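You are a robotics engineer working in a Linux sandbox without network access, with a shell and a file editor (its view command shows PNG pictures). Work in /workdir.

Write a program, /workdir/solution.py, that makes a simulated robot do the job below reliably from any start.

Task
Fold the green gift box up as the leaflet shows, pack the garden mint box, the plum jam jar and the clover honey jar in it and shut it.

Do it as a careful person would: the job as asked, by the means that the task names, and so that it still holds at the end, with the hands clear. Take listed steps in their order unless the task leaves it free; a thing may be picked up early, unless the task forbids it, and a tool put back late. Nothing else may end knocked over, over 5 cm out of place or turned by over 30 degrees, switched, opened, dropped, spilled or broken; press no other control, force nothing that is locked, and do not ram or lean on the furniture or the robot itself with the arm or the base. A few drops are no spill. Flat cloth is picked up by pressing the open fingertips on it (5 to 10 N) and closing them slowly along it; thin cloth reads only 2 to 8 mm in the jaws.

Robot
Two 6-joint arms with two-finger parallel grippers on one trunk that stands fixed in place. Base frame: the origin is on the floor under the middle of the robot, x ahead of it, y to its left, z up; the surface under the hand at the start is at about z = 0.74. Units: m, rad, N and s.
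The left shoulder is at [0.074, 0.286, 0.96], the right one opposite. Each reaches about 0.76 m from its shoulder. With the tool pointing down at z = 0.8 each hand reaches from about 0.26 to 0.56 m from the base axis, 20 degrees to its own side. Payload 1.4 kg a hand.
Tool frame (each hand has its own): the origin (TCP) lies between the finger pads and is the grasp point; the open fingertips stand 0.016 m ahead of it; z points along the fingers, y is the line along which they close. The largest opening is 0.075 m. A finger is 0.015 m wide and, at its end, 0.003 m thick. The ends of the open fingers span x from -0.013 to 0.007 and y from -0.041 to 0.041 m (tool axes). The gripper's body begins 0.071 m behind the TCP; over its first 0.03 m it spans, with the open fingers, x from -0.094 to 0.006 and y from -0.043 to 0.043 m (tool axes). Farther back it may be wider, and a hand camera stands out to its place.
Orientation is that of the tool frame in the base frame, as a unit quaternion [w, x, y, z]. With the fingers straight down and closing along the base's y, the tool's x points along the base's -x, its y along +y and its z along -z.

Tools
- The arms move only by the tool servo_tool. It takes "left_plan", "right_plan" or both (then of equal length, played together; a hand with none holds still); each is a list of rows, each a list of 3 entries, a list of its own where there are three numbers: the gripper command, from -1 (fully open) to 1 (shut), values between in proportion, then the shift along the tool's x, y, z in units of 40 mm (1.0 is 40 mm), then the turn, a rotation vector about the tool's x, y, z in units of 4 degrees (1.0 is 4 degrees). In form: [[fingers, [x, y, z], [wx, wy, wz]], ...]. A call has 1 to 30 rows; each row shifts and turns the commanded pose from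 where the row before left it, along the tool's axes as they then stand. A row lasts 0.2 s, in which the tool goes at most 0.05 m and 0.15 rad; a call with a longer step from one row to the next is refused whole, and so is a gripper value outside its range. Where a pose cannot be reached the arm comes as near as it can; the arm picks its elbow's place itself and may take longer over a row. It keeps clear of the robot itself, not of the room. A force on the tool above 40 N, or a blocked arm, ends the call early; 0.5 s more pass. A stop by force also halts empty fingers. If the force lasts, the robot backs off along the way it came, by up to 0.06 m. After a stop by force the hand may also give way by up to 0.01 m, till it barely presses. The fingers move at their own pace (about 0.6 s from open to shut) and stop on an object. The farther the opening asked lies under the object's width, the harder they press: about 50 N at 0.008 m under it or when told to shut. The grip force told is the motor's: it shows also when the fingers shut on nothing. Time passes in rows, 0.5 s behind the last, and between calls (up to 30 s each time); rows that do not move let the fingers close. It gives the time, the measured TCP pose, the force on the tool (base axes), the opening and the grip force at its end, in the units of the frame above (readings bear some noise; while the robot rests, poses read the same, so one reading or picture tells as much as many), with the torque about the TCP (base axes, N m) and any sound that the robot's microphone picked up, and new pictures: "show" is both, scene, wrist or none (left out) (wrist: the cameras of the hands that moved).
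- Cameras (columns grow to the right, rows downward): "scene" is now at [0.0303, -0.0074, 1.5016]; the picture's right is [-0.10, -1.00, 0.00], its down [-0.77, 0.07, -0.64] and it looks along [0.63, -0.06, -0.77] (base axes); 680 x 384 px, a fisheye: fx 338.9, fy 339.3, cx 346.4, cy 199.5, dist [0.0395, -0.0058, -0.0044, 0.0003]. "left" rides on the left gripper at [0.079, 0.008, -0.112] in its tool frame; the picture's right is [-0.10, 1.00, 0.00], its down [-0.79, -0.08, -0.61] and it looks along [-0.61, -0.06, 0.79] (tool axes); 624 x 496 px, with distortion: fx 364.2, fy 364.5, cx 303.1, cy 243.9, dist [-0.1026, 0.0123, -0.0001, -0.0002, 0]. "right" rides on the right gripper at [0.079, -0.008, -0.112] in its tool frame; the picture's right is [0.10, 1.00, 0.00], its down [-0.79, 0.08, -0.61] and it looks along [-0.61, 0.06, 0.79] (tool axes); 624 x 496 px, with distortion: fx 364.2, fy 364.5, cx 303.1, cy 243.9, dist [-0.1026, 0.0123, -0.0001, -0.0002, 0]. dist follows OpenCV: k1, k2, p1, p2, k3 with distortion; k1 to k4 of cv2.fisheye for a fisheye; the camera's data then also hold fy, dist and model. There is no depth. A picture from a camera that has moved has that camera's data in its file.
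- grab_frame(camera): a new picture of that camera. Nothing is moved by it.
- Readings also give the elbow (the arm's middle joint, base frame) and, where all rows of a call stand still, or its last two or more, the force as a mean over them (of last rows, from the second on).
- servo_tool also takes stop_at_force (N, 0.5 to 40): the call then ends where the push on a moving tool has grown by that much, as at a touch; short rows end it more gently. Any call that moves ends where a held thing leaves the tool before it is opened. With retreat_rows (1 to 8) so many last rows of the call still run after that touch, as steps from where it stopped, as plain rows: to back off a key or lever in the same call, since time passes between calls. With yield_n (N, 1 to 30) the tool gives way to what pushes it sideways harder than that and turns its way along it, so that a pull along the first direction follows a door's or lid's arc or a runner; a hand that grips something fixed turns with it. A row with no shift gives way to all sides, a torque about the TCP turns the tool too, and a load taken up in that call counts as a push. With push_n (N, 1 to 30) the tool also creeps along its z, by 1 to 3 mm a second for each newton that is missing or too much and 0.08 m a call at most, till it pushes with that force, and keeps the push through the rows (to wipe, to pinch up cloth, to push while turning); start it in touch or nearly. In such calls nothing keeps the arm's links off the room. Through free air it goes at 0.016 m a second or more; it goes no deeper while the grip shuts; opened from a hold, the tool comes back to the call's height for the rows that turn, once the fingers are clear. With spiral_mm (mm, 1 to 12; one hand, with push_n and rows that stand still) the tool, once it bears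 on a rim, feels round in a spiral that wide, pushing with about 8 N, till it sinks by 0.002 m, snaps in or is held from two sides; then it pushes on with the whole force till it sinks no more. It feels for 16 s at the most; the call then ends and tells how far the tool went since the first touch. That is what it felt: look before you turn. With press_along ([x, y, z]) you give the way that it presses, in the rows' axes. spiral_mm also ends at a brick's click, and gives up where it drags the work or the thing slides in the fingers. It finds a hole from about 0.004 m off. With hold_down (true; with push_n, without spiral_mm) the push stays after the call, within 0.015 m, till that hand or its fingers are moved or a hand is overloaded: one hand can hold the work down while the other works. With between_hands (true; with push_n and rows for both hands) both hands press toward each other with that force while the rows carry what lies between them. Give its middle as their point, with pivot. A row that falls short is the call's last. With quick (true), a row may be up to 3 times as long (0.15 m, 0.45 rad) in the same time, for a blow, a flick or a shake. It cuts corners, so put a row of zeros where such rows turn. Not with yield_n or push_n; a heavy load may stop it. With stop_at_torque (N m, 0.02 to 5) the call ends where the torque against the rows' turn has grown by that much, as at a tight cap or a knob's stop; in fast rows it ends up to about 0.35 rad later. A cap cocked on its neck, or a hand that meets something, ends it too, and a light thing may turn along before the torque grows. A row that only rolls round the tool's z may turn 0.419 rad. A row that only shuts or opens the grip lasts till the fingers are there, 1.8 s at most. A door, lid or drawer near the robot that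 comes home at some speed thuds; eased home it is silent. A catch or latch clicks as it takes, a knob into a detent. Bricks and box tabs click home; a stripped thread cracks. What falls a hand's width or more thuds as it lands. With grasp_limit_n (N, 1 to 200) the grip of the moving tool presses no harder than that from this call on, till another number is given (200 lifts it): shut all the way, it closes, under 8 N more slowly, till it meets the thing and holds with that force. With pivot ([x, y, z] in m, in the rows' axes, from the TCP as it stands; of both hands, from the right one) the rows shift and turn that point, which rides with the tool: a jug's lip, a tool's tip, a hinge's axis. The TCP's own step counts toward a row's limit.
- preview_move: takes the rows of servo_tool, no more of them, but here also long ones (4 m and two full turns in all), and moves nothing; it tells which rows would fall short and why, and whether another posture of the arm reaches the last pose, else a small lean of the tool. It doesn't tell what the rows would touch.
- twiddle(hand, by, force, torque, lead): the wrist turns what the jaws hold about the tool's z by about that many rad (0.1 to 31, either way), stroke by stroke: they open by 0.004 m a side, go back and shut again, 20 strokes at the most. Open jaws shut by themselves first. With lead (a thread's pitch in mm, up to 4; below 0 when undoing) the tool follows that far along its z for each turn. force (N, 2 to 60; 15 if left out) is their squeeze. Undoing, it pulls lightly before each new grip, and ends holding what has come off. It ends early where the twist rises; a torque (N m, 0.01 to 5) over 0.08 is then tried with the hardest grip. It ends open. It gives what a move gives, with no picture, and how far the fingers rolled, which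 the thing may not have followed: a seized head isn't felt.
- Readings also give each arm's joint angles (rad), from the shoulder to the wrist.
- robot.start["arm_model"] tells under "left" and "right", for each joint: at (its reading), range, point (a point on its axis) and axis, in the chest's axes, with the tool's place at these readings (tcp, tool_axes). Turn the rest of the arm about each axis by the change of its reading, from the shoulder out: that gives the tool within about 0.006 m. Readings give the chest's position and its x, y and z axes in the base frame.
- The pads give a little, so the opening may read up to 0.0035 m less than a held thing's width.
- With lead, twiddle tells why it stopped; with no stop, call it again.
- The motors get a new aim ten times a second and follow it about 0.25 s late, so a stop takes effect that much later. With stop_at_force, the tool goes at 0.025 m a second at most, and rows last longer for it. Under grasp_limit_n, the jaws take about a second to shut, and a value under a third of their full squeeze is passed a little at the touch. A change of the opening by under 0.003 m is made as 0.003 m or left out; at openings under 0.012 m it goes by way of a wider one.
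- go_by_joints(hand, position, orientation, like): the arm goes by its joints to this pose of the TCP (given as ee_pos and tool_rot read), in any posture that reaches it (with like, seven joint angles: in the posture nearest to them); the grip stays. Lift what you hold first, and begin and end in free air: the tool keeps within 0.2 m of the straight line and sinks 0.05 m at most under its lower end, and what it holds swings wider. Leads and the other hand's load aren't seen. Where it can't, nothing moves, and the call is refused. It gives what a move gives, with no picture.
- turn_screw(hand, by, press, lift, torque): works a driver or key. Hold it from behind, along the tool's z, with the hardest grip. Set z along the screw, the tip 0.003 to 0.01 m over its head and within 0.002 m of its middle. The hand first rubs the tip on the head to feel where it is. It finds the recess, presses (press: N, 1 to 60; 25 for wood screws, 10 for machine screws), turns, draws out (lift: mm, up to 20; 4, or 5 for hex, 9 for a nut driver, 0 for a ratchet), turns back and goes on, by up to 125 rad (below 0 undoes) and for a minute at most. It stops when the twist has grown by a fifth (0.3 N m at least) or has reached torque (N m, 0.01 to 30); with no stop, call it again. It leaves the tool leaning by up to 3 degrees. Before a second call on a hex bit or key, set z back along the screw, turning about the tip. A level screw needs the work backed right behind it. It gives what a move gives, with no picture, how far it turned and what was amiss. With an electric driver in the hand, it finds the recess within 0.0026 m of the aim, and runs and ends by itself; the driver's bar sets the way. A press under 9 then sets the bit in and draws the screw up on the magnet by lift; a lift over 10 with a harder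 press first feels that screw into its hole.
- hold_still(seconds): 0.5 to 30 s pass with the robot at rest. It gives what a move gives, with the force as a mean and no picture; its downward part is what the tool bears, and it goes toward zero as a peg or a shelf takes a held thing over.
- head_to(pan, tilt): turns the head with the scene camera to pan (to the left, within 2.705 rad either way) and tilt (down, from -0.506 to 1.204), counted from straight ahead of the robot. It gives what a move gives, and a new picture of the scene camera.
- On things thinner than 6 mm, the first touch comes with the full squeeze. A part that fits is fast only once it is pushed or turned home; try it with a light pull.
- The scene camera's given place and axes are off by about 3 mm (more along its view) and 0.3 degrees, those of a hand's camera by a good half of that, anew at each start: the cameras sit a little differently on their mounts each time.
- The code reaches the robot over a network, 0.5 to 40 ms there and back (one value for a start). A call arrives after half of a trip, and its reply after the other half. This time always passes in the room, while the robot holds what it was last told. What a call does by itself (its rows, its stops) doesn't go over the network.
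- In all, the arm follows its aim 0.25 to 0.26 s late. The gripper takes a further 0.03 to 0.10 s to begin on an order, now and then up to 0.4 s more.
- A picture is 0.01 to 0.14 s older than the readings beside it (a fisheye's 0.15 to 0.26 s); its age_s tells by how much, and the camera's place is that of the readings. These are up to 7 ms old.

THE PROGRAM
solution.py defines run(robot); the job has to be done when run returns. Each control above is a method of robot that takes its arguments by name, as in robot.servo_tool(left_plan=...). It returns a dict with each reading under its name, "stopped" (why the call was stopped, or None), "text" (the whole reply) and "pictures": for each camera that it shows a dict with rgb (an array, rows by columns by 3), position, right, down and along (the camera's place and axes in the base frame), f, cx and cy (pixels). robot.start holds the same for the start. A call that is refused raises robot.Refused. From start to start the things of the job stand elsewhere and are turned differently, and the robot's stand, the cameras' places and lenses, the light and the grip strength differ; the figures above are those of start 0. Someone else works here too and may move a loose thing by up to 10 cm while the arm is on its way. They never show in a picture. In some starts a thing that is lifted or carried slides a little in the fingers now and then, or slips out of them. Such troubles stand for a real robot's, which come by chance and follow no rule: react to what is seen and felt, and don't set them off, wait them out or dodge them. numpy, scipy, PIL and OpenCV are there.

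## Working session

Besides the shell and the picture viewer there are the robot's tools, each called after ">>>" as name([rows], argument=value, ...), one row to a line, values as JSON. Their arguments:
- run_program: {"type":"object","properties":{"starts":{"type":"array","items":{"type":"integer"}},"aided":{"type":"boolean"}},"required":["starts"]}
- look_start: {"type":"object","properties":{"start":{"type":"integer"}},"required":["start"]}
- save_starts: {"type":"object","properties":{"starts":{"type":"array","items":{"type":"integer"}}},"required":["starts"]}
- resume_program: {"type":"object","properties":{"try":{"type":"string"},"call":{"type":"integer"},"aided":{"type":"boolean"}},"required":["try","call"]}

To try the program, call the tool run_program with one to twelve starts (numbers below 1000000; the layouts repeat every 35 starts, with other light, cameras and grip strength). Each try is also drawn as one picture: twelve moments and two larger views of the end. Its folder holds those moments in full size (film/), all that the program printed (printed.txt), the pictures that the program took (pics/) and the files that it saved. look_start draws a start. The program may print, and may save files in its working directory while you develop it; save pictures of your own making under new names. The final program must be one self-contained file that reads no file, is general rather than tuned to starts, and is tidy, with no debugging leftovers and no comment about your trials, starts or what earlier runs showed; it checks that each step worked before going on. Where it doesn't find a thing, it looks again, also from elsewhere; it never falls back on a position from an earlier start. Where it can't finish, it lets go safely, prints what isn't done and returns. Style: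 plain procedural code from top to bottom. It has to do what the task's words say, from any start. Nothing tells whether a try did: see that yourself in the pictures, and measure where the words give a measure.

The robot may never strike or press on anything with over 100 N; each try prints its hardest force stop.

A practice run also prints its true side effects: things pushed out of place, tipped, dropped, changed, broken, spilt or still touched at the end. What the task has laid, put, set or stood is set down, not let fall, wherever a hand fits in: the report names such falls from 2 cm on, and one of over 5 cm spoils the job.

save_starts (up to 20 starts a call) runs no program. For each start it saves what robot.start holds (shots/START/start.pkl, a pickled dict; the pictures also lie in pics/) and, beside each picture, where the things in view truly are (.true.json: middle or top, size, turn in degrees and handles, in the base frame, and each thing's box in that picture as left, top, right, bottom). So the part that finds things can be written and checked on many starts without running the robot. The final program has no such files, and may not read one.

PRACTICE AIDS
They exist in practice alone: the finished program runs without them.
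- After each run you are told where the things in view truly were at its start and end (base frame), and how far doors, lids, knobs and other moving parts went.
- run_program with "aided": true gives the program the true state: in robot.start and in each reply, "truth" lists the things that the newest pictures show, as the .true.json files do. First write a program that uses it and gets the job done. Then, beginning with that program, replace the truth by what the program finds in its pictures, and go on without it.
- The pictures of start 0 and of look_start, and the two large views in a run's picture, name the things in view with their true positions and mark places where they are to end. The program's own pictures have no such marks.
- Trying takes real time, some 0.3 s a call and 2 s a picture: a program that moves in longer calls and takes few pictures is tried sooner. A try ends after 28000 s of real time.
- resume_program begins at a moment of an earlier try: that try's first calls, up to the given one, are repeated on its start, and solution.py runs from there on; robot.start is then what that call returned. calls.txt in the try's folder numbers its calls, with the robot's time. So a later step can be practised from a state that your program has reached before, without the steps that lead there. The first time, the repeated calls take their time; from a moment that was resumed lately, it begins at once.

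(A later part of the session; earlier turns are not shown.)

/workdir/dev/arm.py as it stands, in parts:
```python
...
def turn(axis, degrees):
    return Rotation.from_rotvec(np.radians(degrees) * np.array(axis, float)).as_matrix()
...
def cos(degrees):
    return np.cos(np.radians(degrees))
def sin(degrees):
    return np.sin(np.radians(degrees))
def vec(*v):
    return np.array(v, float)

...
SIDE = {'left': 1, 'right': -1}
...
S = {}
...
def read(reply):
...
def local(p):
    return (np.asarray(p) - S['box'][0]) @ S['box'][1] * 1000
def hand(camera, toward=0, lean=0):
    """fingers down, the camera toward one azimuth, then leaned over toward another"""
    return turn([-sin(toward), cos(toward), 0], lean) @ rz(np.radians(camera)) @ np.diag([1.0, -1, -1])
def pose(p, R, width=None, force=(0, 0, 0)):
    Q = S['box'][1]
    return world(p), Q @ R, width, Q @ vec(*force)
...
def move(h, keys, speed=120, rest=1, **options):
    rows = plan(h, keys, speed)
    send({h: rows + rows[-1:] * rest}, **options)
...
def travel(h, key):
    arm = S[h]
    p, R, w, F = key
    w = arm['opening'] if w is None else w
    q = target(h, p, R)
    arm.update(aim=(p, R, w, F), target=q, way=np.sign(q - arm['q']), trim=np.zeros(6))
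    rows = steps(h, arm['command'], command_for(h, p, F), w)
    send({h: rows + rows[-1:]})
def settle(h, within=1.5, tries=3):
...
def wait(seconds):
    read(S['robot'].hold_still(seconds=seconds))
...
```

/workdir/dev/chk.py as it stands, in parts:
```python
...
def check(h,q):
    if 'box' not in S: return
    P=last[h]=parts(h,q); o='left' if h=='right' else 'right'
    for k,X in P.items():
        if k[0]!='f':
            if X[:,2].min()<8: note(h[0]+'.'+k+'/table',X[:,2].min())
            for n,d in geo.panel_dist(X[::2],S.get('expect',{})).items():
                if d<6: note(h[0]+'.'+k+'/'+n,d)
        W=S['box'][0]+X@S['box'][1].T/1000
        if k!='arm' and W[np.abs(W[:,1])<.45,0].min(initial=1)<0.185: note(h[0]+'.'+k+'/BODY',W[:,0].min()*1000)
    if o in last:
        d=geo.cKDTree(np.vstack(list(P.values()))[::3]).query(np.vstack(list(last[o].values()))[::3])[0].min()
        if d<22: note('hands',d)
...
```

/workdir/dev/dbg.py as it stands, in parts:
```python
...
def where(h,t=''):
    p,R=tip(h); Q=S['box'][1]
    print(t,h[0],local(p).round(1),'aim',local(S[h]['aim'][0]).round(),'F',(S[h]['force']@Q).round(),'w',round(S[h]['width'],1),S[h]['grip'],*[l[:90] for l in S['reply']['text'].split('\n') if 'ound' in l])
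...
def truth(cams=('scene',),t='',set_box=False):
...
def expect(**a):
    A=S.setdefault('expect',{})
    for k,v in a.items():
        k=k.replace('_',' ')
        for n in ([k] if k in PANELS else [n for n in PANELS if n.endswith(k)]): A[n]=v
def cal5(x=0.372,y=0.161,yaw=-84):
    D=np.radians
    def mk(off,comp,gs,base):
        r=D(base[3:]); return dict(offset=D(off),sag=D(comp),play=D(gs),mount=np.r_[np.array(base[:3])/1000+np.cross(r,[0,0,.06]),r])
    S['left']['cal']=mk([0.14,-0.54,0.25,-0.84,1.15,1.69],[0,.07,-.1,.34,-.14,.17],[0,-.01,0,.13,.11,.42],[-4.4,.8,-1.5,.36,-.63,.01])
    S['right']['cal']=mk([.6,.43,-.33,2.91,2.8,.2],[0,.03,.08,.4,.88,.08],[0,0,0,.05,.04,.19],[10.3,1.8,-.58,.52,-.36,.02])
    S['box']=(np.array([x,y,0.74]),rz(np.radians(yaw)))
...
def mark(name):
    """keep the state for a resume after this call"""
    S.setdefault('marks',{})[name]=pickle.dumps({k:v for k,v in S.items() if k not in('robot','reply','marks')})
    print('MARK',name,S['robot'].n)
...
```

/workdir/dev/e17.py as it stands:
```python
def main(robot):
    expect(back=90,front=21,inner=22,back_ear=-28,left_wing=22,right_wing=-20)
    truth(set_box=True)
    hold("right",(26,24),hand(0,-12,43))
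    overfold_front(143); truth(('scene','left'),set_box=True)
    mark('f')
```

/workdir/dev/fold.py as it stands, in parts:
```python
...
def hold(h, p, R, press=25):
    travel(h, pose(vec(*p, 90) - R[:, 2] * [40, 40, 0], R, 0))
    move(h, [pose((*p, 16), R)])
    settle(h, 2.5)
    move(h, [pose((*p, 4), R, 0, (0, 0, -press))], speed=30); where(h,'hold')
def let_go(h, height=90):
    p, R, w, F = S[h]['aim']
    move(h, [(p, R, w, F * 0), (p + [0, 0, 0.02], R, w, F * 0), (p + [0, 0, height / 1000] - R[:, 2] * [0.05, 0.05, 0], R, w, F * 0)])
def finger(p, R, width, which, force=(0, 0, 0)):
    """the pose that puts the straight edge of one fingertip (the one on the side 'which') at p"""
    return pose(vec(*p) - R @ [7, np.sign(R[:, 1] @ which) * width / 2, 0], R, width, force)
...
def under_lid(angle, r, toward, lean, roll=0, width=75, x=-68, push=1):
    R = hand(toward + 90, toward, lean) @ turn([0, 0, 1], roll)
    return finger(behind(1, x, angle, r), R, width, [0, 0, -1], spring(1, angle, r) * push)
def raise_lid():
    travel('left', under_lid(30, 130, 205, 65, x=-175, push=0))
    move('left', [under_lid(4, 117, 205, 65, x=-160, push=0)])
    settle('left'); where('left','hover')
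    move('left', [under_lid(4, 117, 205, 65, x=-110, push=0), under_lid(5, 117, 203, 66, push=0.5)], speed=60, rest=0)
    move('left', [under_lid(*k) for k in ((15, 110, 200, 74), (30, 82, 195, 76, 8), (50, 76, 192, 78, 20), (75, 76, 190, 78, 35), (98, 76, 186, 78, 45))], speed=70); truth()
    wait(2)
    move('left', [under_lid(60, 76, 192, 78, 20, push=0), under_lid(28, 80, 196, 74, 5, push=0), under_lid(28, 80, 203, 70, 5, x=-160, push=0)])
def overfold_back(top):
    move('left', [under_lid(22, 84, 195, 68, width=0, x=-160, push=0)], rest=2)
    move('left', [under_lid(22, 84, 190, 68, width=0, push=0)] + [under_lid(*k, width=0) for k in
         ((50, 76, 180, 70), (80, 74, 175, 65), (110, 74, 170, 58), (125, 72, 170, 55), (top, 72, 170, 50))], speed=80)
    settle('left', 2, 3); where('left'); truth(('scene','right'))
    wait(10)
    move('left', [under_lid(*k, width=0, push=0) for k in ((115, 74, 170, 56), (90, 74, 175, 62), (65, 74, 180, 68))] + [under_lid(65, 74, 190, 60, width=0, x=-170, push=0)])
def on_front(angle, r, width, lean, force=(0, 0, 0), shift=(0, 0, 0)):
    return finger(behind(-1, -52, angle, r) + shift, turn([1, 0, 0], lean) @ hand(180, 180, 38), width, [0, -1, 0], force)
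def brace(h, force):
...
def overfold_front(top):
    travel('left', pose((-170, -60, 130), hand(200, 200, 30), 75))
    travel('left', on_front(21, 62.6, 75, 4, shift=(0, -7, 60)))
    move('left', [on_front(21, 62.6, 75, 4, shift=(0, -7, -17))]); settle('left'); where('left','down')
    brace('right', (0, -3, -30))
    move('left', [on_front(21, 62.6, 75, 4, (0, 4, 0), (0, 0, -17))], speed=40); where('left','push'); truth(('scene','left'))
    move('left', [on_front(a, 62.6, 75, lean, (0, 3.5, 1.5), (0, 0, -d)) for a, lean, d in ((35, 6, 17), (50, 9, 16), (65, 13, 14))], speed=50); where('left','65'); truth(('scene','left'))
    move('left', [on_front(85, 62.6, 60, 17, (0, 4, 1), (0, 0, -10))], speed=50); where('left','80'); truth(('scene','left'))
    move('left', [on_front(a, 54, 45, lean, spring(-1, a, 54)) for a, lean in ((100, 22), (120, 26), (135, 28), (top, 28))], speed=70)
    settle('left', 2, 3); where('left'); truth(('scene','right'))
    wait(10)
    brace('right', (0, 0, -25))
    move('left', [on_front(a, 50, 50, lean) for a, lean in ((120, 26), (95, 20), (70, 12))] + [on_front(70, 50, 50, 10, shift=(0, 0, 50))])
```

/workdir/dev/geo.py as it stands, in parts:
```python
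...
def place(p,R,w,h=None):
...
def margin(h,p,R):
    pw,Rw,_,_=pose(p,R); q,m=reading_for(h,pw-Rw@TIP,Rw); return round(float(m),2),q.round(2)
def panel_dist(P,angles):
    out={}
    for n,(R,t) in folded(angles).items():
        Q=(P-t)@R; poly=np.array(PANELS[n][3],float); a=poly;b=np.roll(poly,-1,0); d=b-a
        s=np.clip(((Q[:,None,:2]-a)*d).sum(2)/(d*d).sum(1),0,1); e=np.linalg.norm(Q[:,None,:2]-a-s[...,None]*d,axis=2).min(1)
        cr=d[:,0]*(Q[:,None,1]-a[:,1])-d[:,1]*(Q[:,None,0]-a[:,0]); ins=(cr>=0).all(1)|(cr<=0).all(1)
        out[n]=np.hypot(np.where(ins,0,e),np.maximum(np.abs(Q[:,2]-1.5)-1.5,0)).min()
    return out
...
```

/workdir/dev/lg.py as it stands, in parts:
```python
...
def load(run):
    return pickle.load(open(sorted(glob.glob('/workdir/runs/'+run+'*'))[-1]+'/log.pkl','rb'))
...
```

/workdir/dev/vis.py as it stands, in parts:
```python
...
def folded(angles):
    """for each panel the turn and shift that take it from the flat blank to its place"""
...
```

View /workdir/dev/t.jpg

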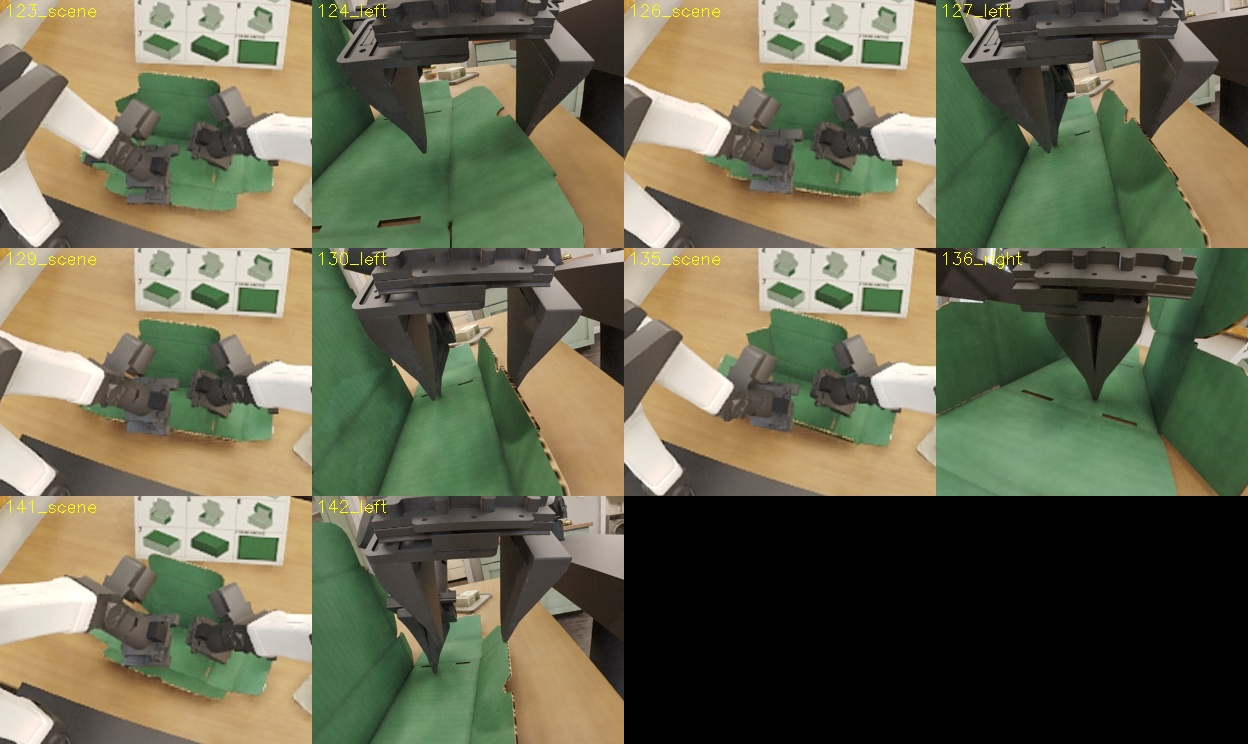

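```bash
cd /workdir/dev && python3 - <<'EOF'
import cv2,glob,lg,numpy as np
f=sorted(glob.glob('/workdir/runs/029*/film/*'))
a=[cv2.resize(cv2.imread(x)[60:340,200:600],None,fx=1.6,fy=1.6,interpolation=cv2.INTER_CUBIC) for x in f[-2:]]
cv2.imwrite('t.jpg',np.hstack(a))
for n,name,kw,d in lg.load('029')[2:]: print(n,name,d['right_ee_pos'],d['right_wrist_force'],d['right_elbow'],d['right_joint angles'],d['text'][:300].replace('\n','|') if n==4 else '')
EOF
```

```text
2 servo_tool [0.3902, 0.1147, 0.8532] [-2.4, -2.6, 0.0] [0.184, -0.1718, 1.171] [0.799, 0.642, 0.0, 1.651, 0.15, 1.08, -0.738] 
3 servo_tool [0.4071, 0.1506, 0.8] [-1.5, -1.8, 1.5] [0.2069, -0.1399, 1.135] [0.827, 0.846, 0.0, 1.571, -0.056, 1.105, -0.707] 
4 servo_tool [0.408, 0.1508, 0.8018] [-0.1, 0.5, 0.2] [0.2069, -0.1399, 1.135] [0.827, 0.845, 0.0, 1.571, -0.056, 1.103, -0.71] time_s: 148.1|left_ee_pos: [0.4441, 0.3602, 0.8159]|left_tool_rot: [0.053, -0.146, 0.856, -0.493]|left_wrist_force: [-0.6, -0.3, -0.4]|left_torque: [-0.01, -0.02, 0.01]|left_width: 0.0|left_gripper_force: 41.4|left_joint angles: [-0.499, 1.044, 0.0, 1.29, 1.168, 0.574, -0.356]|left_elbow: [0.278, 0.
```

View /workdir/dev/t.jpg

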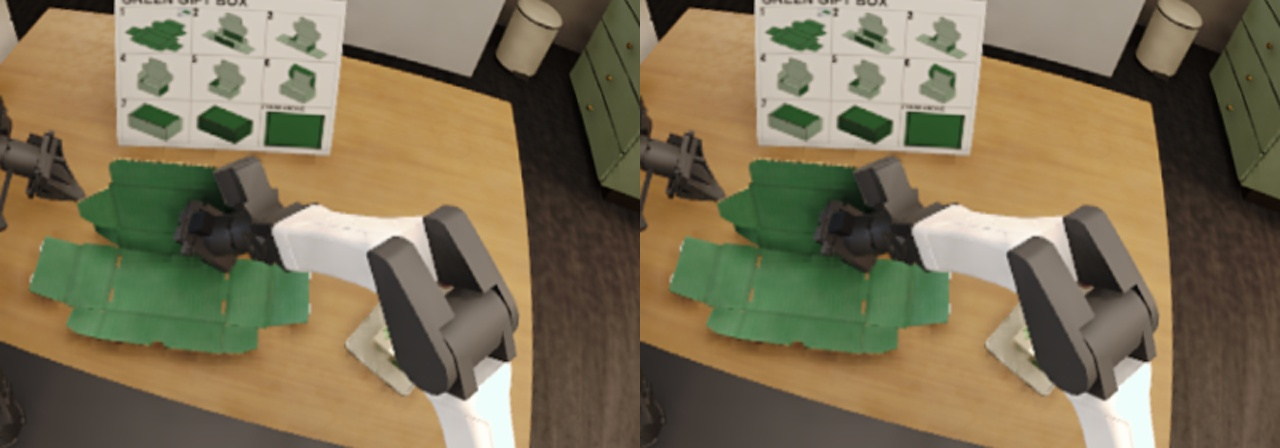

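```bash
cd /workdir/dev
sed -i 's/behind(-1, -52, angle, r)/behind(-1, 12, angle, r)/' fold.py; sed -i 's/d<6: note/d<10: note/' chk.py
sed -i 's/hold("right",(26,24),hand(0,-12,43))/hold("right",(72,16),hand(0,-15,42))/' e17.py; ./mk e17.py 026 b
```

```text
sim time 23
hold:266<main r.cam/right inner 5
overfold_front:305<main hands 11
brace:301<overfold_front r.cam/right inner 5, hands 11
overfold_front:307<main hands 6
overfold_front:308<main hands 12
overfold_front:310<main hands 19
resume 026_start5 83
```

```bash
cd /workdir/dev && sed -i 's/behind(-1, 12, angle, r) + shift, turn(\[1, 0, 0\], lean) @ hand(180, 180, 38)/behind(-1, 14, angle, r) + shift, turn([1, 0, 0], lean) @ hand(180, 180, 43)/' fold.py
sed -i 's/hold("right",(72,16),hand(0,-15,42))/hold("right",(80,14),hand(0,-8,38))/' e17.py; ./mk e17.py 026 b
```

```text
sim time 23
hold:264<main r.plate/lid 9, r.plate/right wing 10, r.motor/tuck 4
hold:266<main r.plate/lid 9, r.plate/right wing 10, r.motor/tuck 4
brace:301<overfold_front r.plate/lid 9, r.plate/right wing 10, r.motor/tuck 4
overfold_front:307<main hands 20
resume 026_start5 83
```

```bash
cd /workdir/dev && sed -i 's/hold("right",(80,14),hand(0,-8,38))/hold("right",(82,16),hand(0,-20,39))/' e17.py; ./mk e17.py 026 b
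```

```text
sim time 23
overfold_front:305<main hands 17
brace:301<overfold_front hands 17
overfold_front:307<main hands 15
resume 026_start5 83
```

>>> resume_program(try="026_start5", call=83, aided=true)

```text
start 5: the program ran to its end; ended at 182 s after 32 calls; force stops 0; side effects: gift box is still touched; picture: runs/030_start5/film.png
truly, at the start (base frame, m): green gift box middle [0.359, 0.138, 0.741], turned -82.0 degrees; garden mint box middle [0.359, -0.195, 0.758], turned 62.0 degrees; green gift box inside top [0.363, 0.138, 0.743], turned -82.0 degrees; plum jam jar middle [0.505, -0.274, 0.764], turned 62.0 degrees; clover honey jar middle [0.432, -0.234, 0.764], turned 62.0 degrees; green gift box front wall middle [0.27, 0.125, 0.741], turned to 0.0 degrees (shut 90.0, open 0.0); green gift box right front ear middle [0.288, 0.005, 0.741], turned to -0.0 degrees (shut 90.0, open 0.0); green gift box right outer wall middle [0.378, 0.009, 0.741], turned to -0.0 degrees (shut 90.0, open 0.0); green gift box right wall top middle [0.383, -0.026, 0.741], turned to 0.0 degrees (shut 90.0, open 0.0); green gift box back wall middle [0.449, 0.151, 0.741], turned to -0.0 degrees (shut 90.0, open 0.0); preserves tray middle [0.43, -0.233, 0.745], turned 62.0 degrees; green gift box right back ear middle [0.465, 0.03, 0.741], turned to 0.0 degrees (shut 90.0, open 0.0); green gift box right inner wall middle [0.388, -0.06, 0.741], turned to 0.0 degrees (shut 90.0, open 0.0); green gift box left front ear middle [0.253, 0.245, 0.741], turned to -0.0 degrees (shut 90.0, open 0.0); green gift box left outer wall middle [0.34, 0.266, 0.741], turned to -0.0 degrees (shut 90.0, open 0.0); green gift box left back ear middle [0.43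, 0.27, 0.741], turned to 0.0 degrees (shut 90.0, open 0.0)
truly, at the end (base frame, m): green gift box middle [0.374, 0.17, 0.741], turned -85.0 degrees; garden mint box middle [0.359, -0.195, 0.758], turned 62.0 degrees; green gift box right outer wall middle [0.386, 0.041, 0.741], turned to 0.0 degrees (shut 90.0, open 0.0); green gift box right back ear middle [0.455, 0.059, 0.772], turned to -28.3 degrees (shut 90.0, open 0.0); green gift box right wall top middle [0.389, 0.006, 0.742], turned to 0.1 degrees (shut 90.0, open 0.0); green gift box right front ear middle [0.322, 0.044, 0.771], turned to -0.8 degrees (shut 90.0, open 0.0); green gift box front wall middle [0.311, 0.165, 0.772], turned to 82.4 degrees (shut 90.0, open 0.0); green gift box right inner wall middle [0.391, -0.026, 0.753], turned to 21.6 degrees (shut 90.0, open 0.0); green gift box back wall middle [0.432, 0.175, 0.773], turned to 91.8 degrees (shut 90.0, open 0.0); green gift box lid middle [0.429, 0.175, 0.862], turned to 0.1 degrees (shut 90.0, open 0.0); green gift box right lid wing middle [0.447, 0.067, 0.863], turned to -19.8 degrees (shut 90.0, open 0.0); green gift box tuck flap middle [0.426, 0.175, 0.947], turned to 0.1 degrees (shut 90.0, open 0.0); green gift box left front ear middle [0.301, 0.285, 0.771], turned to -0.8 degrees (shut 90.0, open 0.0); green gift box left outer wall middle [0.363, 0.3, 0.742], turned to 0.0 degrees (shut 90.0, open 0.0); green gift box left inner wall middle [0.357, 0.366, 0.753], turned to 22.0 degrees (shut 90.0, open 0.0); preserves tray middle [0.43, -0.233, 0.745], turned 62.0 degrees
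truly, parts that move: green gift box front wall turns from 90 (shut) to 0 (open) degrees: 0 at the start, 0 to 139 on the way, 82.4 at the end; green gift box right front ear turns from 90 (shut) to 0 (open) degrees: -0 at the start, -8.6 to 0.7 on the way, -0.8 at the end; green gift box right outer wall turns from 90 (shut) to 0 (open) degrees: -0 at the start, -0 to 0.1 on the way, 0 at the end; green gift box right wall top turns from 90 (shut) to 0 (open) degrees: 0 at the start, 0 to 0.1 on the way, 0.1 at the end; green gift box back wall turns from 90 (shut) to 0 (open) degrees: -0 at the start, -0 to 92 on the way, 91.8 at the end; green gift box right back ear turns from 90 (shut) to 0 (open) degrees: 0 at the start, -28.3 to 0 on the way, -28.3 at the end; green gift box right inner wall turns from 90 (shut) to 0 (open) degrees: 0 at the start, 0 to 21.6 on the way, 21.6 at the end; green gift box left front ear turns from 90 (shut) to 0 (open) degrees: -0 at the start, -8.6 to -0 on the way, -0.8 at the end
```

```bash
cd /workdir/dev && ./pr 030; CROP=160,80,300 python3 sh.py 030 scene,left,right 4 0.5 110 200
```

```text
== /workdir/runs/030_start5
 T #1 ([0.37, 0.167, 0.741], -83.0, 0) F=21 lbe=-28 liw=22 llw=22 rbe=-28 rfe=1 riw=22 rlw=-20
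hold r [89. 6.3 -7.9] aim [82. 16. 4.] F [6. -4. 32.] w 0.0 41.4
down l [17.5 -90.2 11.1] aim [19. -88. 13.] F [1. 0. 1.] w 75.0 0.0
push l [18.9 -78.2 14.3] aim [19. -81. 13.] F [0. -6. 1.] w 75.0 0.1
 T #15 ([0.37, 0.167, 0.741], -82.0, 0) B=92 F=22 rbe=-28 rfe=1 riw=22 rlw=-20
65 l [15. -53.9 53.] aim [19. -51. 57.] F [2. -3. -6.] w 75.0 0.5
 T #18 ([0.372, 0.169, 0.742], -84.0, 0) B=92 F=55 llw=22 rbe=-28 rfe=1 riw=22 rlw=-20
80 l [12.4 -43.7 60.6] aim [19. -39. 67.] F [1. -2. -4.] w 60.2 2.2
 T #21 ([0.374, 0.17, 0.741], -85.0, 0) B=92 F=70 llw=22 rbe=-28 rfe=1 riw=22 rlw=-20
 l [16.3 -2.3 45.9] aim [19. 1. 50.] F [-4. -5. 2.] w 45.6 1.0
 T #27 ([0.374, 0.17, 0.741], -85.0, 0) B=92 F=139 lfe=-9 llw=22 rbe=-28 rfe=-9 riw=22 rlw=-20
 T #32 ([0.374, 0.17, 0.741], -85.0, 0) B=92 F=82 lfe=-1 liw=22 rbe=-28 rfe=-1 riw=22 rlw=-20
MARK f 32
```

```bash
cd /workdir/dev
cat >> fold.py <<'EOF'
def own(h, R):
    """an orientation meant for the right side of the box, as the hand h needs it on its own side"""
    return R if h == 'right' else np.diag([-1, 1, 1]) @ R @ np.diag([1, -1, 1])
def across(h, v):
    return vec(*v) * [-SIDE[h], 1, 1]
def on_ear(h, wall, angle, r=41, push=1, gap=0, lift=0):
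    along, normal = vec(cos(angle), -wall * sin(angle), 0), vec(sin(angle), wall * cos(angle), 0)
    p = vec(94.9, wall * 61, 17 + 5 * sin(angle) + lift) + along * r + normal * (6 + gap)
    if wall < 0:
        R = hand(np.interp(angle, [0, 90], [-55, -85]), np.interp(angle, [0, 90], [10, 0]), 42)
    else:
        twist = np.interp(angle, [30, 90, 130], [0, 35, 50])
        R = hand(-90 - twist, -0.9 * twist, 46)
    return pose(across(h, p), own(h, R), 0, across(h, -normal * push * (30 + 0.5 * angle) / r))
def fold_ear(h, wall, top=128):
    start = 0 if wall < 0 else -15
    travel(h, on_ear(h, wall, start, 110, 0, 20, 60))
    move(h, [on_ear(h, wall, start, 70, 0, 20), on_ear(h, wall, start, 42, 0, 16)], rest=0)
    move(h, [on_ear(h, wall, a) for a in np.linspace(start, top, 10)], speed=70)
    settle(h, 2.5, 2); where(h); truth(('scene', h))
    wait(4)
    move(h, [on_ear(h, wall, a, push=0) for a in (105, 85, 65)] + [on_ear(h, wall, 55, 50, 0, 25, 45)])
def on_inner(h, outer, inner, r=45):
    """a point on the outside of a side's inner wall, and the direction into it"""
    top = max(0, min(inner / 2, inner - 22))
    R, t = folded({'right outer': outer, 'right top': top, 'right inner': inner - top})['right inner']
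    return R @ [168.2 + r, -8, 0] + t, R[:, 2]
def side_key(h, p, lean, width, force=(0, 0, 0), pitch=22):
    R = turn([0, 1, 0], lean) @ hand(-90, -90, pitch)
    return finger(across(h, p), own(h, R), width, across(h, [-1, 0, 0]), across(h, force))
def roll_side(h):
    edge = on_inner(h, 0, 22, 60.3)[0]
    travel(h, side_key(h, edge + [14, 0, 90], 30, 0))
    move(h, [side_key(h, edge + [14, 0, -16], 30, 0)]); settle(h); where(h, 'down')
    keys = [side_key(h, on_inner(h, o, i, 60.3)[0] + [2, 0, -16], lean, 0, (-3.5, 0, 0.5)) for o, i, lean in ((0, 22, 30), (4, 30, 31), (12, 38, 33), (22, 44, 36))]
    move(h, keys, speed=50); where(h, 'ride'); truth(('scene', h))
    keys = []
    for outer, inner, lean, width in ((40, 48, 40, 0), (60, 52, 44, 10), (75, 54, 47, 35), (90, 58, 48, 62)):
        p, n = on_inner(h, outer, inner)
        keys.append(side_key(h, p - 3 * n, lean, width, 2 * n))
    move(h, keys, speed=60); where(h, 'up'); truth(('scene', h))
    for group in (((75, 36, 64), (92, 24, 61)), ((110, 14, 54), (130, 6, 42)), ((150, 0, 30),)):
        keys = []
        for inner, lean, width in group:
            p, n = on_inner(h, 90, inner)
            keys.append(side_key(h, p, lean, width, (-2, 0, -2.5)))
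        move(h, keys, speed=50); where(h, 'roll'); truth(('scene', h))
    move(h, [side_key(h, (95, -8, 18), 0, 0)], speed=30, rest=5, grasp_limit_n=25); where(h, 'squeeze'); truth(('scene', h))
    move(h, [side_key(h, (80, -8, 20), 0, 30)], rest=2, grasp_limit_n=200)
    move(h, [side_key(h, (80, -8, 90), 0, 30)]); truth(('scene', h))
EOF
sed -i "s/; truth(('scene','left'))$//; s/; where('left','down')//; s/; where('left','push')//; s/; where('left','65')//" fold.py
cat > e18.py <<'EOF'
def main(robot):
    expect(front=21,inner=22,left_wing=16)
    hold('right',(72,-25),hand(-120,-30,50))
    raise_lid(); truth(set_box=True); expect(back=40)
    overfold_back(141); expect(back=83,back_ear=-8,left_wing=22,right_wing=-10); let_go('right'); truth(set_box=True)
    mark('b')
    hold("right",(82,16),hand(0,-20,39))
    overfold_front(145); truth(('scene','left'),set_box=True); expect(front=83)
    mark('f')
    fold_ear('left',-1); truth(set_box=True); expect(left_front_ear=67)
    fold_ear('left',1); truth(set_box=True); expect(left_back_ear=67)
    let_go('right'); travel('right',pose((230,-60,130),hand(-60,-10,40),0))
    hold('left',(-35,0),hand(180,200,36)); truth(set_box=True)
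    mark('l')
    fold_ear('right',-1); truth(set_box=True); expect(right_front_ear=67)
    fold_ear('right',1); truth(set_box=True); expect(right_back_ear=67)
    mark('e')
    roll_side('right')
    mark('r')
EOF
./mk e18.py 026 p
```

```text
sim time 120
hold:266<main r.plate/right inner 8, l.plate/front 6, l.plate/left front ear 8
overfold_back:291<main l.plate/table -1
overfold_back:292<main l.plate/left wing 0
overfold_back:296<main l.plate/left wing 0
let_go:269<main r.plate/right inner 8
overfold_front:305<main hands 17
brace:301<overfold_front hands 17
overfold_front:307<main hands 15
overfold_front:308<main hands 19
fold_ear:332<main l.cam/BODY 176
fold_ear:333<main l.plate/left wing 0, l.plate/lid 8, l.wrist/left wing 6, r.plate/right wing 5, r.plate/lid 8
fold_ear:336<main l.plate/left wing 0, r.plate/right wing 8
travel:190<hold l.plate/left wing 5
hold:264<main l.plate/front 10
resume 026_start5 58
```

```bash
cd /workdir/dev && cat > g4.py <<'EOF'
from geo import *
import itertools
cal5(.385,.2,-82)
for h in('left','right'):
  for a in(-15,20,50,80,105,128):
    A={'back':86,'front':83,h+' inner':22,h+' wing':22 if h=='left' else -5,h+' front ear':67,h+' back ear':a}
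    p=local(on_ear(h,1,a)[0]); res=[]
    for c,t,l in itertools.product((-90,-110,-130,-150),(10,-10,-30,-50),(40,48,56)):
        R=own(h,hand(c,t,l)); m=margin(h,p,R)[0]
        if m<0.05: continue
        G=place(p,R,0,h); d=min(min(min(panel_dist(X[::2],A).values()),X[:,2].min()) for k,X in G.items() if k[0]!='f')
        F=np.vstack([G['f+'],G['f-']]); F=F[np.linalg.norm(F-p,axis=1)>22]; df=min(panel_dist(F,A).values())
        res.append((round(min(d/2,df),1),c,t,l,round(d),round(df)))
    print(h,a,[tuple(map(int,r[1:])) for r in sorted(res)[::-1][:6]])
EOF
python3 g4.py
```

```text
left -15 [(-150, 10, 40, 8, 0), (-90, 10, 48, 23, 0), (-90, 10, 40, 36, 0), (-90, -10, 56, 9, 0), (-90, -10, 48, 16, 0), (-90, -10, 40, 21, 0)]
left 20 [(-110, 10, 40, 23, 5), (-90, 10, 56, 7, 5), (-110, 10, 48, 7, 6), (-130, 10, 40, 13, 4), (-90, 10, 48, 18, 3), (-90, 10, 40, 21, 2)]
left 50 [(-90, 10, 48, 20, 8), (-130, 10, 40, 15, 9), (-150, 10, 40, 13, 7), (-130, -10, 40, 15, 5), (-110, 10, 40, 11, 7), (-90, 10, 40, 10, 5)]
left 80 [(-90, -30, 56, 16, 9), (-110, -30, 56, 18, 8), (-110, -10, 48, 16, 10), (-90, -10, 56, 15, 13), (-90, 10, 56, 13, 15), (-110, -30, 48, 16, 6)]
left 105 [(-110, -30, 56, 14, 9), (-110, -10, 56, 9, 14), (-130, -30, 48, 9, 5), (-130, -30, 40, 4, 6), (-90, -10, 56, 4, 12), (-90, 10, 56, 3, 9)]
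left 128 [(-150, -30, 40, 4, 3), (-130, -30, 48, 2, 2), (-110, -10, 56, 1, 7), (-110, -10, 48, 1, 5), (-110, -30, 56, 1, 7), (-130, -30, 56, 1, 1)]
right -15 [(-150, 10, 40, 8, 0), (-90, -10, 56, 9, 0), (-90, -10, 48, 16, 0), (-90, -10, 40, 15, 0), (-90, -30, 56, 4, 0), (-90, -30, 48, 16, 0)]
right 20 [(-110, 10, 40, 16, 5), (-90, 10, 56, 7, 5), (-110, 10, 48, 7, 6), (-130, 10, 40, 13, 4), (-90, 10, 48, 18, 3), (-90, 10, 40, 16, 2)]
right 50 [(-90, 10, 48, 19, 8), (-150, 10, 40, 13, 7), (-130, 10, 40, 13, 9), (-110, 10, 40, 12, 7), (-130, -10, 40, 19, 5), (-110, -10, 48, 14, 5)]
right 80 [(-90, -30, 56, 18, 9), (-110, -30, 56, 18, 8), (-110, -10, 48, 16, 10), (-90, -10, 56, 15, 13), (-90, 10, 56, 13, 15), (-110, -30, 48, 21, 6)]
right 105 [(-110, -30, 56, 19, 9), (-130, -30, 40, 14, 6), (-90, -30, 56, 9, 6), (-110, -10, 56, 9, 14), (-130, -30, 48, 9, 5), (-130, -10, 40, 7, 8)]
right 128 [(-150, -30, 40, 11, 3), (-110, -10, 56, 4, 7), (-110, -30, 56, 4, 7), (-130, -30, 48, 12, 2), (-130, -10, 48, 3, 9), (-90, -50, 48, 13, 1)]
```

```bash
cd /workdir/dev && python3 - <<'EOF'
s=open('/workdir/dev/fold.py').read()
s=s.replace("""        twist = np.interp(angle, [30, 90, 130], [0, 35, 50])
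        R = hand(-90 - twist, -0.9 * twist, 46)
""","""        R = hand(np.interp(angle, [60, 115], [-98, -118]), np.interp(angle, [45, 110], [10, -28]), np.interp(angle, [10, 90], [42, 55]))
""")
s=s.replace("[-55, -85]","[-48, -85]").replace("top=128","top=118")
s=s.replace("under_lid(22, 84, 195, 68, width=0, x=-160, push=0)","under_lid(26, 84, 195, 65, width=0, x=-160, push=0)").replace("under_lid(22, 84, 190, 68, width=0, push=0)","under_lid(26, 84, 190, 66, width=0, push=0)")
open('/workdir/dev/fold.py','w').write(s)
EOF
sed -i "s/hold('left',(-35,0),hand(180,200,36))/hold('left',(-35,4),hand(180,192,36))/" e18.py; sed -i "s/    hold('left',(-35,4)/    travel('left',pose((-150,-30,130),hand(200,200,36),0)); hold('left',(-35,4)/" e18.py; ./mk e18.py 026 p
```

```text
sim time 123
hold:266<main r.plate/right inner 8, l.motor/lid 0, l.motor/tuck 1, l.motor/left wing 6
overfold_back:292<main l.plate/left wing 0
overfold_back:296<main l.plate/left wing 0
let_go:269<main r.plate/right inner 8
overfold_front:305<main hands 17
brace:301<overfold_front hands 17
overfold_front:307<main hands 15
overfold_front:308<main hands 19
fold_ear:331<main l.cam/BODY 183
fold_ear:332<main l.plate/left wing 0, l.wrist/left wing 6, r.plate/right wing 4
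fold_ear:335<main l.plate/left wing 0, r.plate/right wing 4
hold:264<main l.motor/lid 3, l.motor/tuck 0
UNREACHABLE left [-194.  115.   76.] [0.4  1.32 0.56 1.68 0.62 0.26]
UNREACHABLE left [-185.  112.   61.] [0.38 1.28 0.7  1.56 0.63 0.24]
resume 026_start5 58
```

```bash
cd /workdir/dev && cat > g5.py <<'EOF'
from geo import *
import itertools
A={'back':86,'front':83,'left inner':22,'right inner':22,'left wing':22,'right wing':-5,'left front ear':67,'left back ear':67}
res=[]
for x,y,c,t,l in itertools.product((-30,-45,-60),(-10,5,20),(180,195,210),(190,205,220),(30,38,45)):
    ds=[]
    for box in((.375,.17,-85),(.385,.22,-78)):
        cal5(*box); p=vec(x,y,4); R=hand(c,t,l)
        if margin('left',p,R)[0]<0.05: ds.append(-1); continue
        G=place(p,R,0,'left'); B={k:v for k,v in A.items()}
        for k,X in G.items():
            X=X[::3]; X=X[X[:,2]>14] if k[0]=='f' else X
            D=panel_dist(X,A); D.pop('base'); ds.append(min(D.values())*(1.5 if k[0]=='f' else 1))
    res.append((round(min(ds)),x,y,c,t,l))
print([tuple(map(int,r)) for r in sorted(res)[::-1][:14]])
EOF
python3 g5.py
```

```text
[(10, -30, 20, 195, 220, 38), (10, -30, 20, 180, 220, 30), (10, -45, 20, 195, 220, 38), (9, -60, 20, 210, 220, 38), (8, -30, 20, 180, 220, 38), (7, -30, 20, 210, 220, 45), (7, -30, 20, 180, 205, 45), (7, -45, 20, 210, 220, 45), (7, -45, 20, 180, 220, 38), (7, -45, 20, 180, 220, 30), (6, -30, 5, 180, 205, 38), (6, -45, 5, 195, 205, 38), (5, -30, 5, 210, 205, 45), (5, -60, 20, 180, 220, 30)]
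```

```bash
cd /workdir/dev && python3 - <<'EOF'
s=open('/workdir/dev/fold.py').read()
s=s.replace("def on_ear(","""def grip_front(h, press=14):
    R = own(h, hand(0, 0, 26))
    travel(h, pose(across(h, (60, -72, 115)), R, 40))
    move(h, [pose(across(h, (45, -64, 70)), R, 40), pose(across(h, (45, -61, 32)), R, 36)])
    settle(h)
    move(h, [pose(across(h, (45, -60, 32)), R, 0)], rest=5, grasp_limit_n=25); where(h, 'grip')
    move(h, [pose(across(h, (45, -60, 32)), R, 0, (0, 0, -press))]); where(h, 'grip')
def release(h, height=80):
    p, R, w, F = S[h]['aim']
    move(h, [(p, R, w, F * 0)], rest=0)
    move(h, [(p, R, 30, F * 0)], rest=2, grasp_limit_n=200)
    move(h, [(p + [0, 0, height / 1000], R, 30, F * 0)])
def on_ear(""")
s=s.replace("travel(h, on_ear(h, wall, start, 110, 0, 20, 60))","travel(h, on_ear(h, wall, start / 2, 80, 0, 16, 70))")
s=s.replace("on_ear(h, wall, start, 70, 0, 20), on_ear(h, wall, start, 42, 0, 16)]","on_ear(h, wall, start / 2, 72, 0, 16, 10), on_ear(h, wall, start, 66, 0, 14), on_ear(h, wall, start, 42, 0, 14)]")
open('/workdir/dev/fold.py','w').write(s)
EOF
sed -i "s/    travel('left',pose((-150,-30,130).*/    grip_front('left'); truth(set_box=True)/" e18.py; ./mk e18.py 026 p
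```

```text
sim time 122
hold:266<main r.plate/right inner 8
overfold_back:292<main l.plate/left wing 0
overfold_back:296<main l.plate/left wing 0
let_go:269<main r.plate/right inner 8
overfold_front:305<main hands 17
brace:301<overfold_front hands 17
overfold_front:307<main hands 15
overfold_front:308<main hands 19
fold_ear:344<main l.plate/left wing 0, l.wrist/left wing 6, r.plate/right wing 4
fold_ear:347<main l.plate/left wing 0, l.wrist/left wing 9, r.plate/right wing 4
travel:190<grip_front l.plate/left wing 8
resume 026_start5 58
```

>>> resume_program(try="026_start5", call=58, aided=true)

```text
start 5: the program ran to its end; ended at 279 s after 121 calls; force stops 0; side effects: gift box front is still touched; gift box left front ear is still touched; picture: runs/031_start5/film.png
truly, at the start (base frame, m): green gift box middle [0.359, 0.138, 0.741], turned -82.0 degrees; garden mint box middle [0.359, -0.195, 0.758], turned 62.0 degrees; green gift box inside top [0.363, 0.138, 0.743], turned -82.0 degrees; plum jam jar middle [0.505, -0.274, 0.764], turned 62.0 degrees; clover honey jar middle [0.432, -0.234, 0.764], turned 62.0 degrees; green gift box front wall middle [0.27, 0.125, 0.741], turned to 0.0 degrees (shut 90.0, open 0.0); green gift box right front ear middle [0.288, 0.005, 0.741], turned to -0.0 degrees (shut 90.0, open 0.0); green gift box right outer wall middle [0.378, 0.009, 0.741], turned to -0.0 degrees (shut 90.0, open 0.0); green gift box right wall top middle [0.383, -0.026, 0.741], turned to 0.0 degrees (shut 90.0, open 0.0); green gift box back wall middle [0.449, 0.151, 0.741], turned to -0.0 degrees (shut 90.0, open 0.0); preserves tray middle [0.43, -0.233, 0.745], turned 62.0 degrees; green gift box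 right back ear middle [0.465, 0.03, 0.741], turned to 0.0 degrees (shut 90.0, open 0.0); green gift box right inner wall middle [0.388, -0.06, 0.741], turned to 0.0 degrees (shut 90.0, open 0.0); green gift box left front ear middle [0.253, 0.245, 0.741], turned to -0.0 degrees (shut 90.0, open 0.0); green gift box left outer wall middle [0.34, 0.266, 0.741], turned to -0.0 degrees (shut 90.0, open 0.0); green gift box left back ear middle [0.43, 0.27, 0.741], turned to 0.0 degrees (shut 90.0, open 0.0)
truly, at the end (base frame, m): green gift box middle [0.386, 0.144, 0.742], turned -87.0 degrees; garden mint box middle [0.359, -0.195, 0.758], turned 62.0 degrees; green gift box inside top [0.39, 0.144, 0.743], turned -87.0 degrees; green gift box left front ear middle [0.339, 0.254, 0.772], turned to 48.0 degrees (shut 90.0, open 0.0); green gift box front wall middle [0.326, 0.14, 0.773], turned to 88.7 degrees (shut 90.0, open 0.0); green gift box right front ear middle [0.354, 0.031, 0.772], turned to 53.1 degrees (shut 90.0, open 0.0); green gift box left outer wall middle [0.378, 0.274, 0.742], turned to 0.1 degrees (shut 90.0, open 0.0); green gift box right back ear middle [0.452, 0.034, 0.777], turned to 45.9 degrees (shut 90.0, open 0.0); green gift box left wall top middle [0.376, 0.308, 0.742], turned to -0.6 degrees (shut 90.0, open 0.0); green gift box right outer wall middle [0.394, 0.014, 0.742], turned to 0.1 degrees (shut 90.0, open 0.0); green gift box left back ear middle [0.434, 0.253, 0.78], turned to 66.0 degrees (shut 90.0, open 0.0); green gift box right wall top middle [0.396, -0.021, 0.742], turned to -1.4 degrees (shut 90.0, open 0.0); green gift box right lid wing middle [0.52, 0.042, 0.842], turned to -8.9 degrees (shut 90.0, open 0.0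); green gift box left inner wall middle [0.374, 0.34, 0.753], turned to 21.8 degrees (shut 90.0, open 0.0); green gift box right inner wall middle [0.398, -0.052, 0.755], turned to 26.2 degrees (shut 90.0, open 0.0); green gift box back wall middle [0.462, 0.148, 0.768], turned to 57.4 degrees (shut 90.0, open 0.0)
truly, parts that move: green gift box front wall turns from 90 (shut) to 0 (open) degrees: 0 at the start, 0 to 139.4 on the way, 88.7 at the end; green gift box right front ear turns from 90 (shut) to 0 (open) degrees: -0 at the start, -9.4 to 117.7 on the way, 53.1 at the end; green gift box right outer wall turns from 90 (shut) to 0 (open) degrees: -0 at the start, -0.1 to 10.3 on the way, 0.1 at the end; green gift box right wall top turns from 90 (shut) to 0 (open) degrees: 0 at the start, -1.4 to 12.6 on the way, -1.4 at the end; green gift box back wall turns from 90 (shut) to 0 (open) degrees: -0 at the start, -0 to 140 on the way, 57.4 at the end; green gift box right back ear turns from 90 (shut) to 0 (open) degrees: 0 at the start, -10.7 to 83.6 on the way, 45.9 at the end; green gift box right inner wall turns from 90 (shut) to 0 (open) degrees: 0 at the start, 0 to 53 on the way, 26.2 at the end; green gift box left front ear turns from 90 (shut) to 0 (open) degrees: -0 at the start, -9.4 to 121.2 on the way, 48 at the end
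```

```bash
cd /workdir/dev && ./pr 031; ls /workdir/runs/031*/pics/*.png | xargs -n1 basename | tr '\n' ' '
```

```text
== /workdir/runs/031_start5
hold r [76.8 -32.2 -8.] aim [72. -25. 4.] F [8. -5. 27.] w 0.0 41.0
hover l [-148.3 189.6 42.7] aim [-149. 189. 42.] F [-1. -0. -2.] w 74.8 0.0
 T #10 ([0.37, 0.165, 0.741], -83.0, 0) B=92 F=21 lid=4 llw=22 riw=22
 T #13 ([0.37, 0.165, 0.741], -83.0, 0) B=42 F=21 liw=22 llw=19 riw=22
 l [-67.3 12.6 50.3] aim [-67. 11. 48.] F [-3. 6. 5.] w 0.0 41.8
 T #20 ([0.372, 0.165, 0.741], -84.0, 0) B=140 F=21 lbe=-11 llw=21 lwt=-1 rbe=-11 riw=22 rlw=-21
 T #24 ([0.372, 0.165, 0.741], -84.0, 0) F=21 lbe=-1 liw=22 llw=21 lwt=-1 rbe=-1 riw=22 rlw=-9
MARK b 24
hold r [90.2 5.9 -7.5] aim [82. 16. 4.] F [7. -5. 33.] w 0.0 41.4
80 l [12.3 -46.5 60.] aim [19. -39. 67.] F [-0. -3. -4.] w 60.2 2.1
 l [17.6 -0.7 45.3] aim [19. 2. 48.] F [-4. -6. 3.] w 45.6 1.7
 T #44 ([0.378, 0.169, 0.741], -88.0, 0) B=81 F=139 lbe=-1 llw=21 rbe=-1 rfe=-9 riw=22 rlw=-9
 T #49 ([0.378, 0.169, 0.741], -88.0, 0) B=81 F=83 lbe=-1 lfe=-1 llw=21 rbe=-1 rfe=-1 riw=22 rlw=-9
MARK f 49
 l [-79.6 -21.6 22.6] aim [-81. -22. 21.] F [-2. 3. -1.] w 0.0 41.1
 T #55 ([0.379, 0.169, 0.741], -88.0, 0) B=73 F=80 lbe=-1 lfe=119 liw=22 llw=20 lwt=-1 rbe=-1 rfe=-1 riw=22 rlw=-9
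 T #58 ([0.379, 0.169, 0.741], -88.0, 0) B=70 F=80 lbe=-1 lfe=68 liw=22 lwt=-1 rbe=-1 rfe=-1 riw=22
UNREACHABLE left [-171. 93. 86.] [0.34 1.34 0.48 1.75 0.62 0.27]
UNREACHABLE left [-169. 93. 66.] [0.34 1.33 0.58 1.66 0.62 0.26]
UNREACHABLE left [-166. 93. 46.] [0.33 1.34 0.63 1.59 0.62 0.26]
 l [-80.5 23.4 22.3] aim [-81. 22. 21.] F [-1. 1. -1.] w 0.0 42.0
 T #64 ([0.379, 0.169, 0.741], -88.0, 0) B=78 F=80 lbe=116 lfe=68 liw=22 llw=19 lwt=-1 rbe=-1 rfe=-1 riw=22
 T #67 ([0.379, 0.17, 0.741], -88.0, 0) B=78 F=80 lbe=66 lfe=68 liw=22 llw=19 lwt=-1 rbe=-1 rfe=-1 riw=22
grip l [-44.5 -56.6 32.7] aim [-45. -60. 32.] F [-0. -2. 1.] w 3.0 12.9
grip l [-47.1 -56.3 32.1] aim [-45. -60. 32.] F [1. 1. 11.] w 2.4 27.9
 T #77 ([0.385, 0.142, 0.742], -87.0, 0) B=77 F=89 lbe=66 lfe=48 liw=22 llw=22 lwt=-1 rfe=-1 riw=22
MARK l 77
 r [79.4 -20.7 21.8] aim [81. -22. 21.] F [1. -2. -1.] w 0.0 41.1
 T #83 ([0.385, 0.143, 0.742], -87.0, 0) B=77 F=89 lbe=66 lfe=48 liw=22 lwt=-1 rbe=-1 rfe=116 riw=22
 T #86 ([0.385, 0.143, 0.742], -87.0, 0) F=89 lbe=66 lfe=48 liw=22 lwt=-1 rbe=-1 rfe=66 riw=22
 r [80.1 21.5 19.9] aim [81. 22. 21.] F [0. 1. -2.] w 0.0 41.7
 T #92 ([0.386, 0.144, 0.742], -86.0, 0) B=48 F=89 lbe=66 lfe=48 liw=22 lwt=-1 rbe=83 rfe=66 riw=22
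 T #95 ([0.387, 0.144, 0.742], -86.0, 0) F=89 lbe=66 lfe=48 lwt=-1 rbe=46 rfe=66 riw=22 rlw=-9
MARK e 95
down r [240.8 -1.7 8.9] aim [240. -2. 9.] F [0. -0. 1.] w 0.0 42.2
ride r [184.9 -4.9 73.] aim [191. -2. 70.] F [2. 0. -3.] w 0.0 41.7
 T #102 ([0.386, 0.144, 0.742], -86.0, 0) B=57 F=88 lbe=66 lfe=48 liw=22 lwt=-1 rbe=46 rfe=67 riw=51 row=10 rwt=13
up r [82.5 -6.7 71.] aim [82. -2. 77.] F [2. -2. 1.] w 61.6 0.2
 T #105 ([0.386, 0.144, 0.742], -86.0, 0) B=57 F=89 lbe=66 lfe=48 liw=22 lwt=-1 rbe=46 rfe=66 riw=26 rwt=-1
roll r [73.7 -9. 55.3] aim [77. -2. 59.] F [2. -2. 0.] w 61.6 0.0
 T #108 ([0.386, 0.144, 0.742], -86.0, 0) B=57 F=89 lbe=66 lfe=48 liw=22 lwt=-1 rbe=46 rfe=66 riw=26 rwt=-1
roll r [70.7 -7. 36.4] aim [78. -2. 40.] F [3. -2. 2.] w 41.6 0.0
 T #111 ([0.386, 0.144, 0.742], -86.0, 0) B=57 F=89 lbe=66 lfe=48 liw=22 lwt=-1 rbe=46 rfe=66 riw=26 rlw=-9 rwt=-1
roll r [75.6 -8.2 25.6] aim [83. -2. 31.] F [4. -3. 1.] w 29.8 0.0
 T #114 ([0.386, 0.144, 0.742], -86.0, 0) B=57 F=89 lbe=66 lfe=48 liw=22 lwt=-1 rbe=46 rfe=66 riw=26 rlw=-9 rwt=-1
squeeze r [91.7 -6.9 19.9] aim [95. -2. 21.] F [-3. 2. -1.] w 0.0 18.0
 T #117 ([0.386, 0.144, 0.742], -86.0, 0) B=57 F=89 lbe=66 lfe=48 liw=22 lwt=-1 rbe=46 rfe=57 riw=26 rlw=-9 rwt=-1
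 T #121 ([0.386, 0.144, 0.742], -87.0, 0) B=57 F=89 lbe=66 lfe=48 liw=22 lwt=-1 rbe=46 rfe=53 riw=26 rlw=-9 rwt=-1
MARK r 121
076_scene.png 088_scene.png 091_scene.png 098_scene.png 099_right.png 104_scene.png 126_scene.png 127_right.png 132_scene.png 133_left.png 138_scene.png 139_left.png 142_scene.png 147_scene.png 148_left.png 151_scene.png 162_scene.png 167_scene.png 168_right.png 171_scene.png 176_scene.png 177_right.png 180_scene.png 186_scene.png 187_right.png 189_scene.png 190_right.png 192_scene.png 193_right.png 195_scene.png 196_right.png 198_scene.png 199_right.png 201_scene.png 202_right.png 205_scene.png 206_right.png 
```

```bash
cd /workdir/dev && CROP=180,80,280 python3 sh.py 031 scene,left,right 4 0.5 132,138,142,147,151,162,167,176,177,180,186,187
```

```text
(no output)
```

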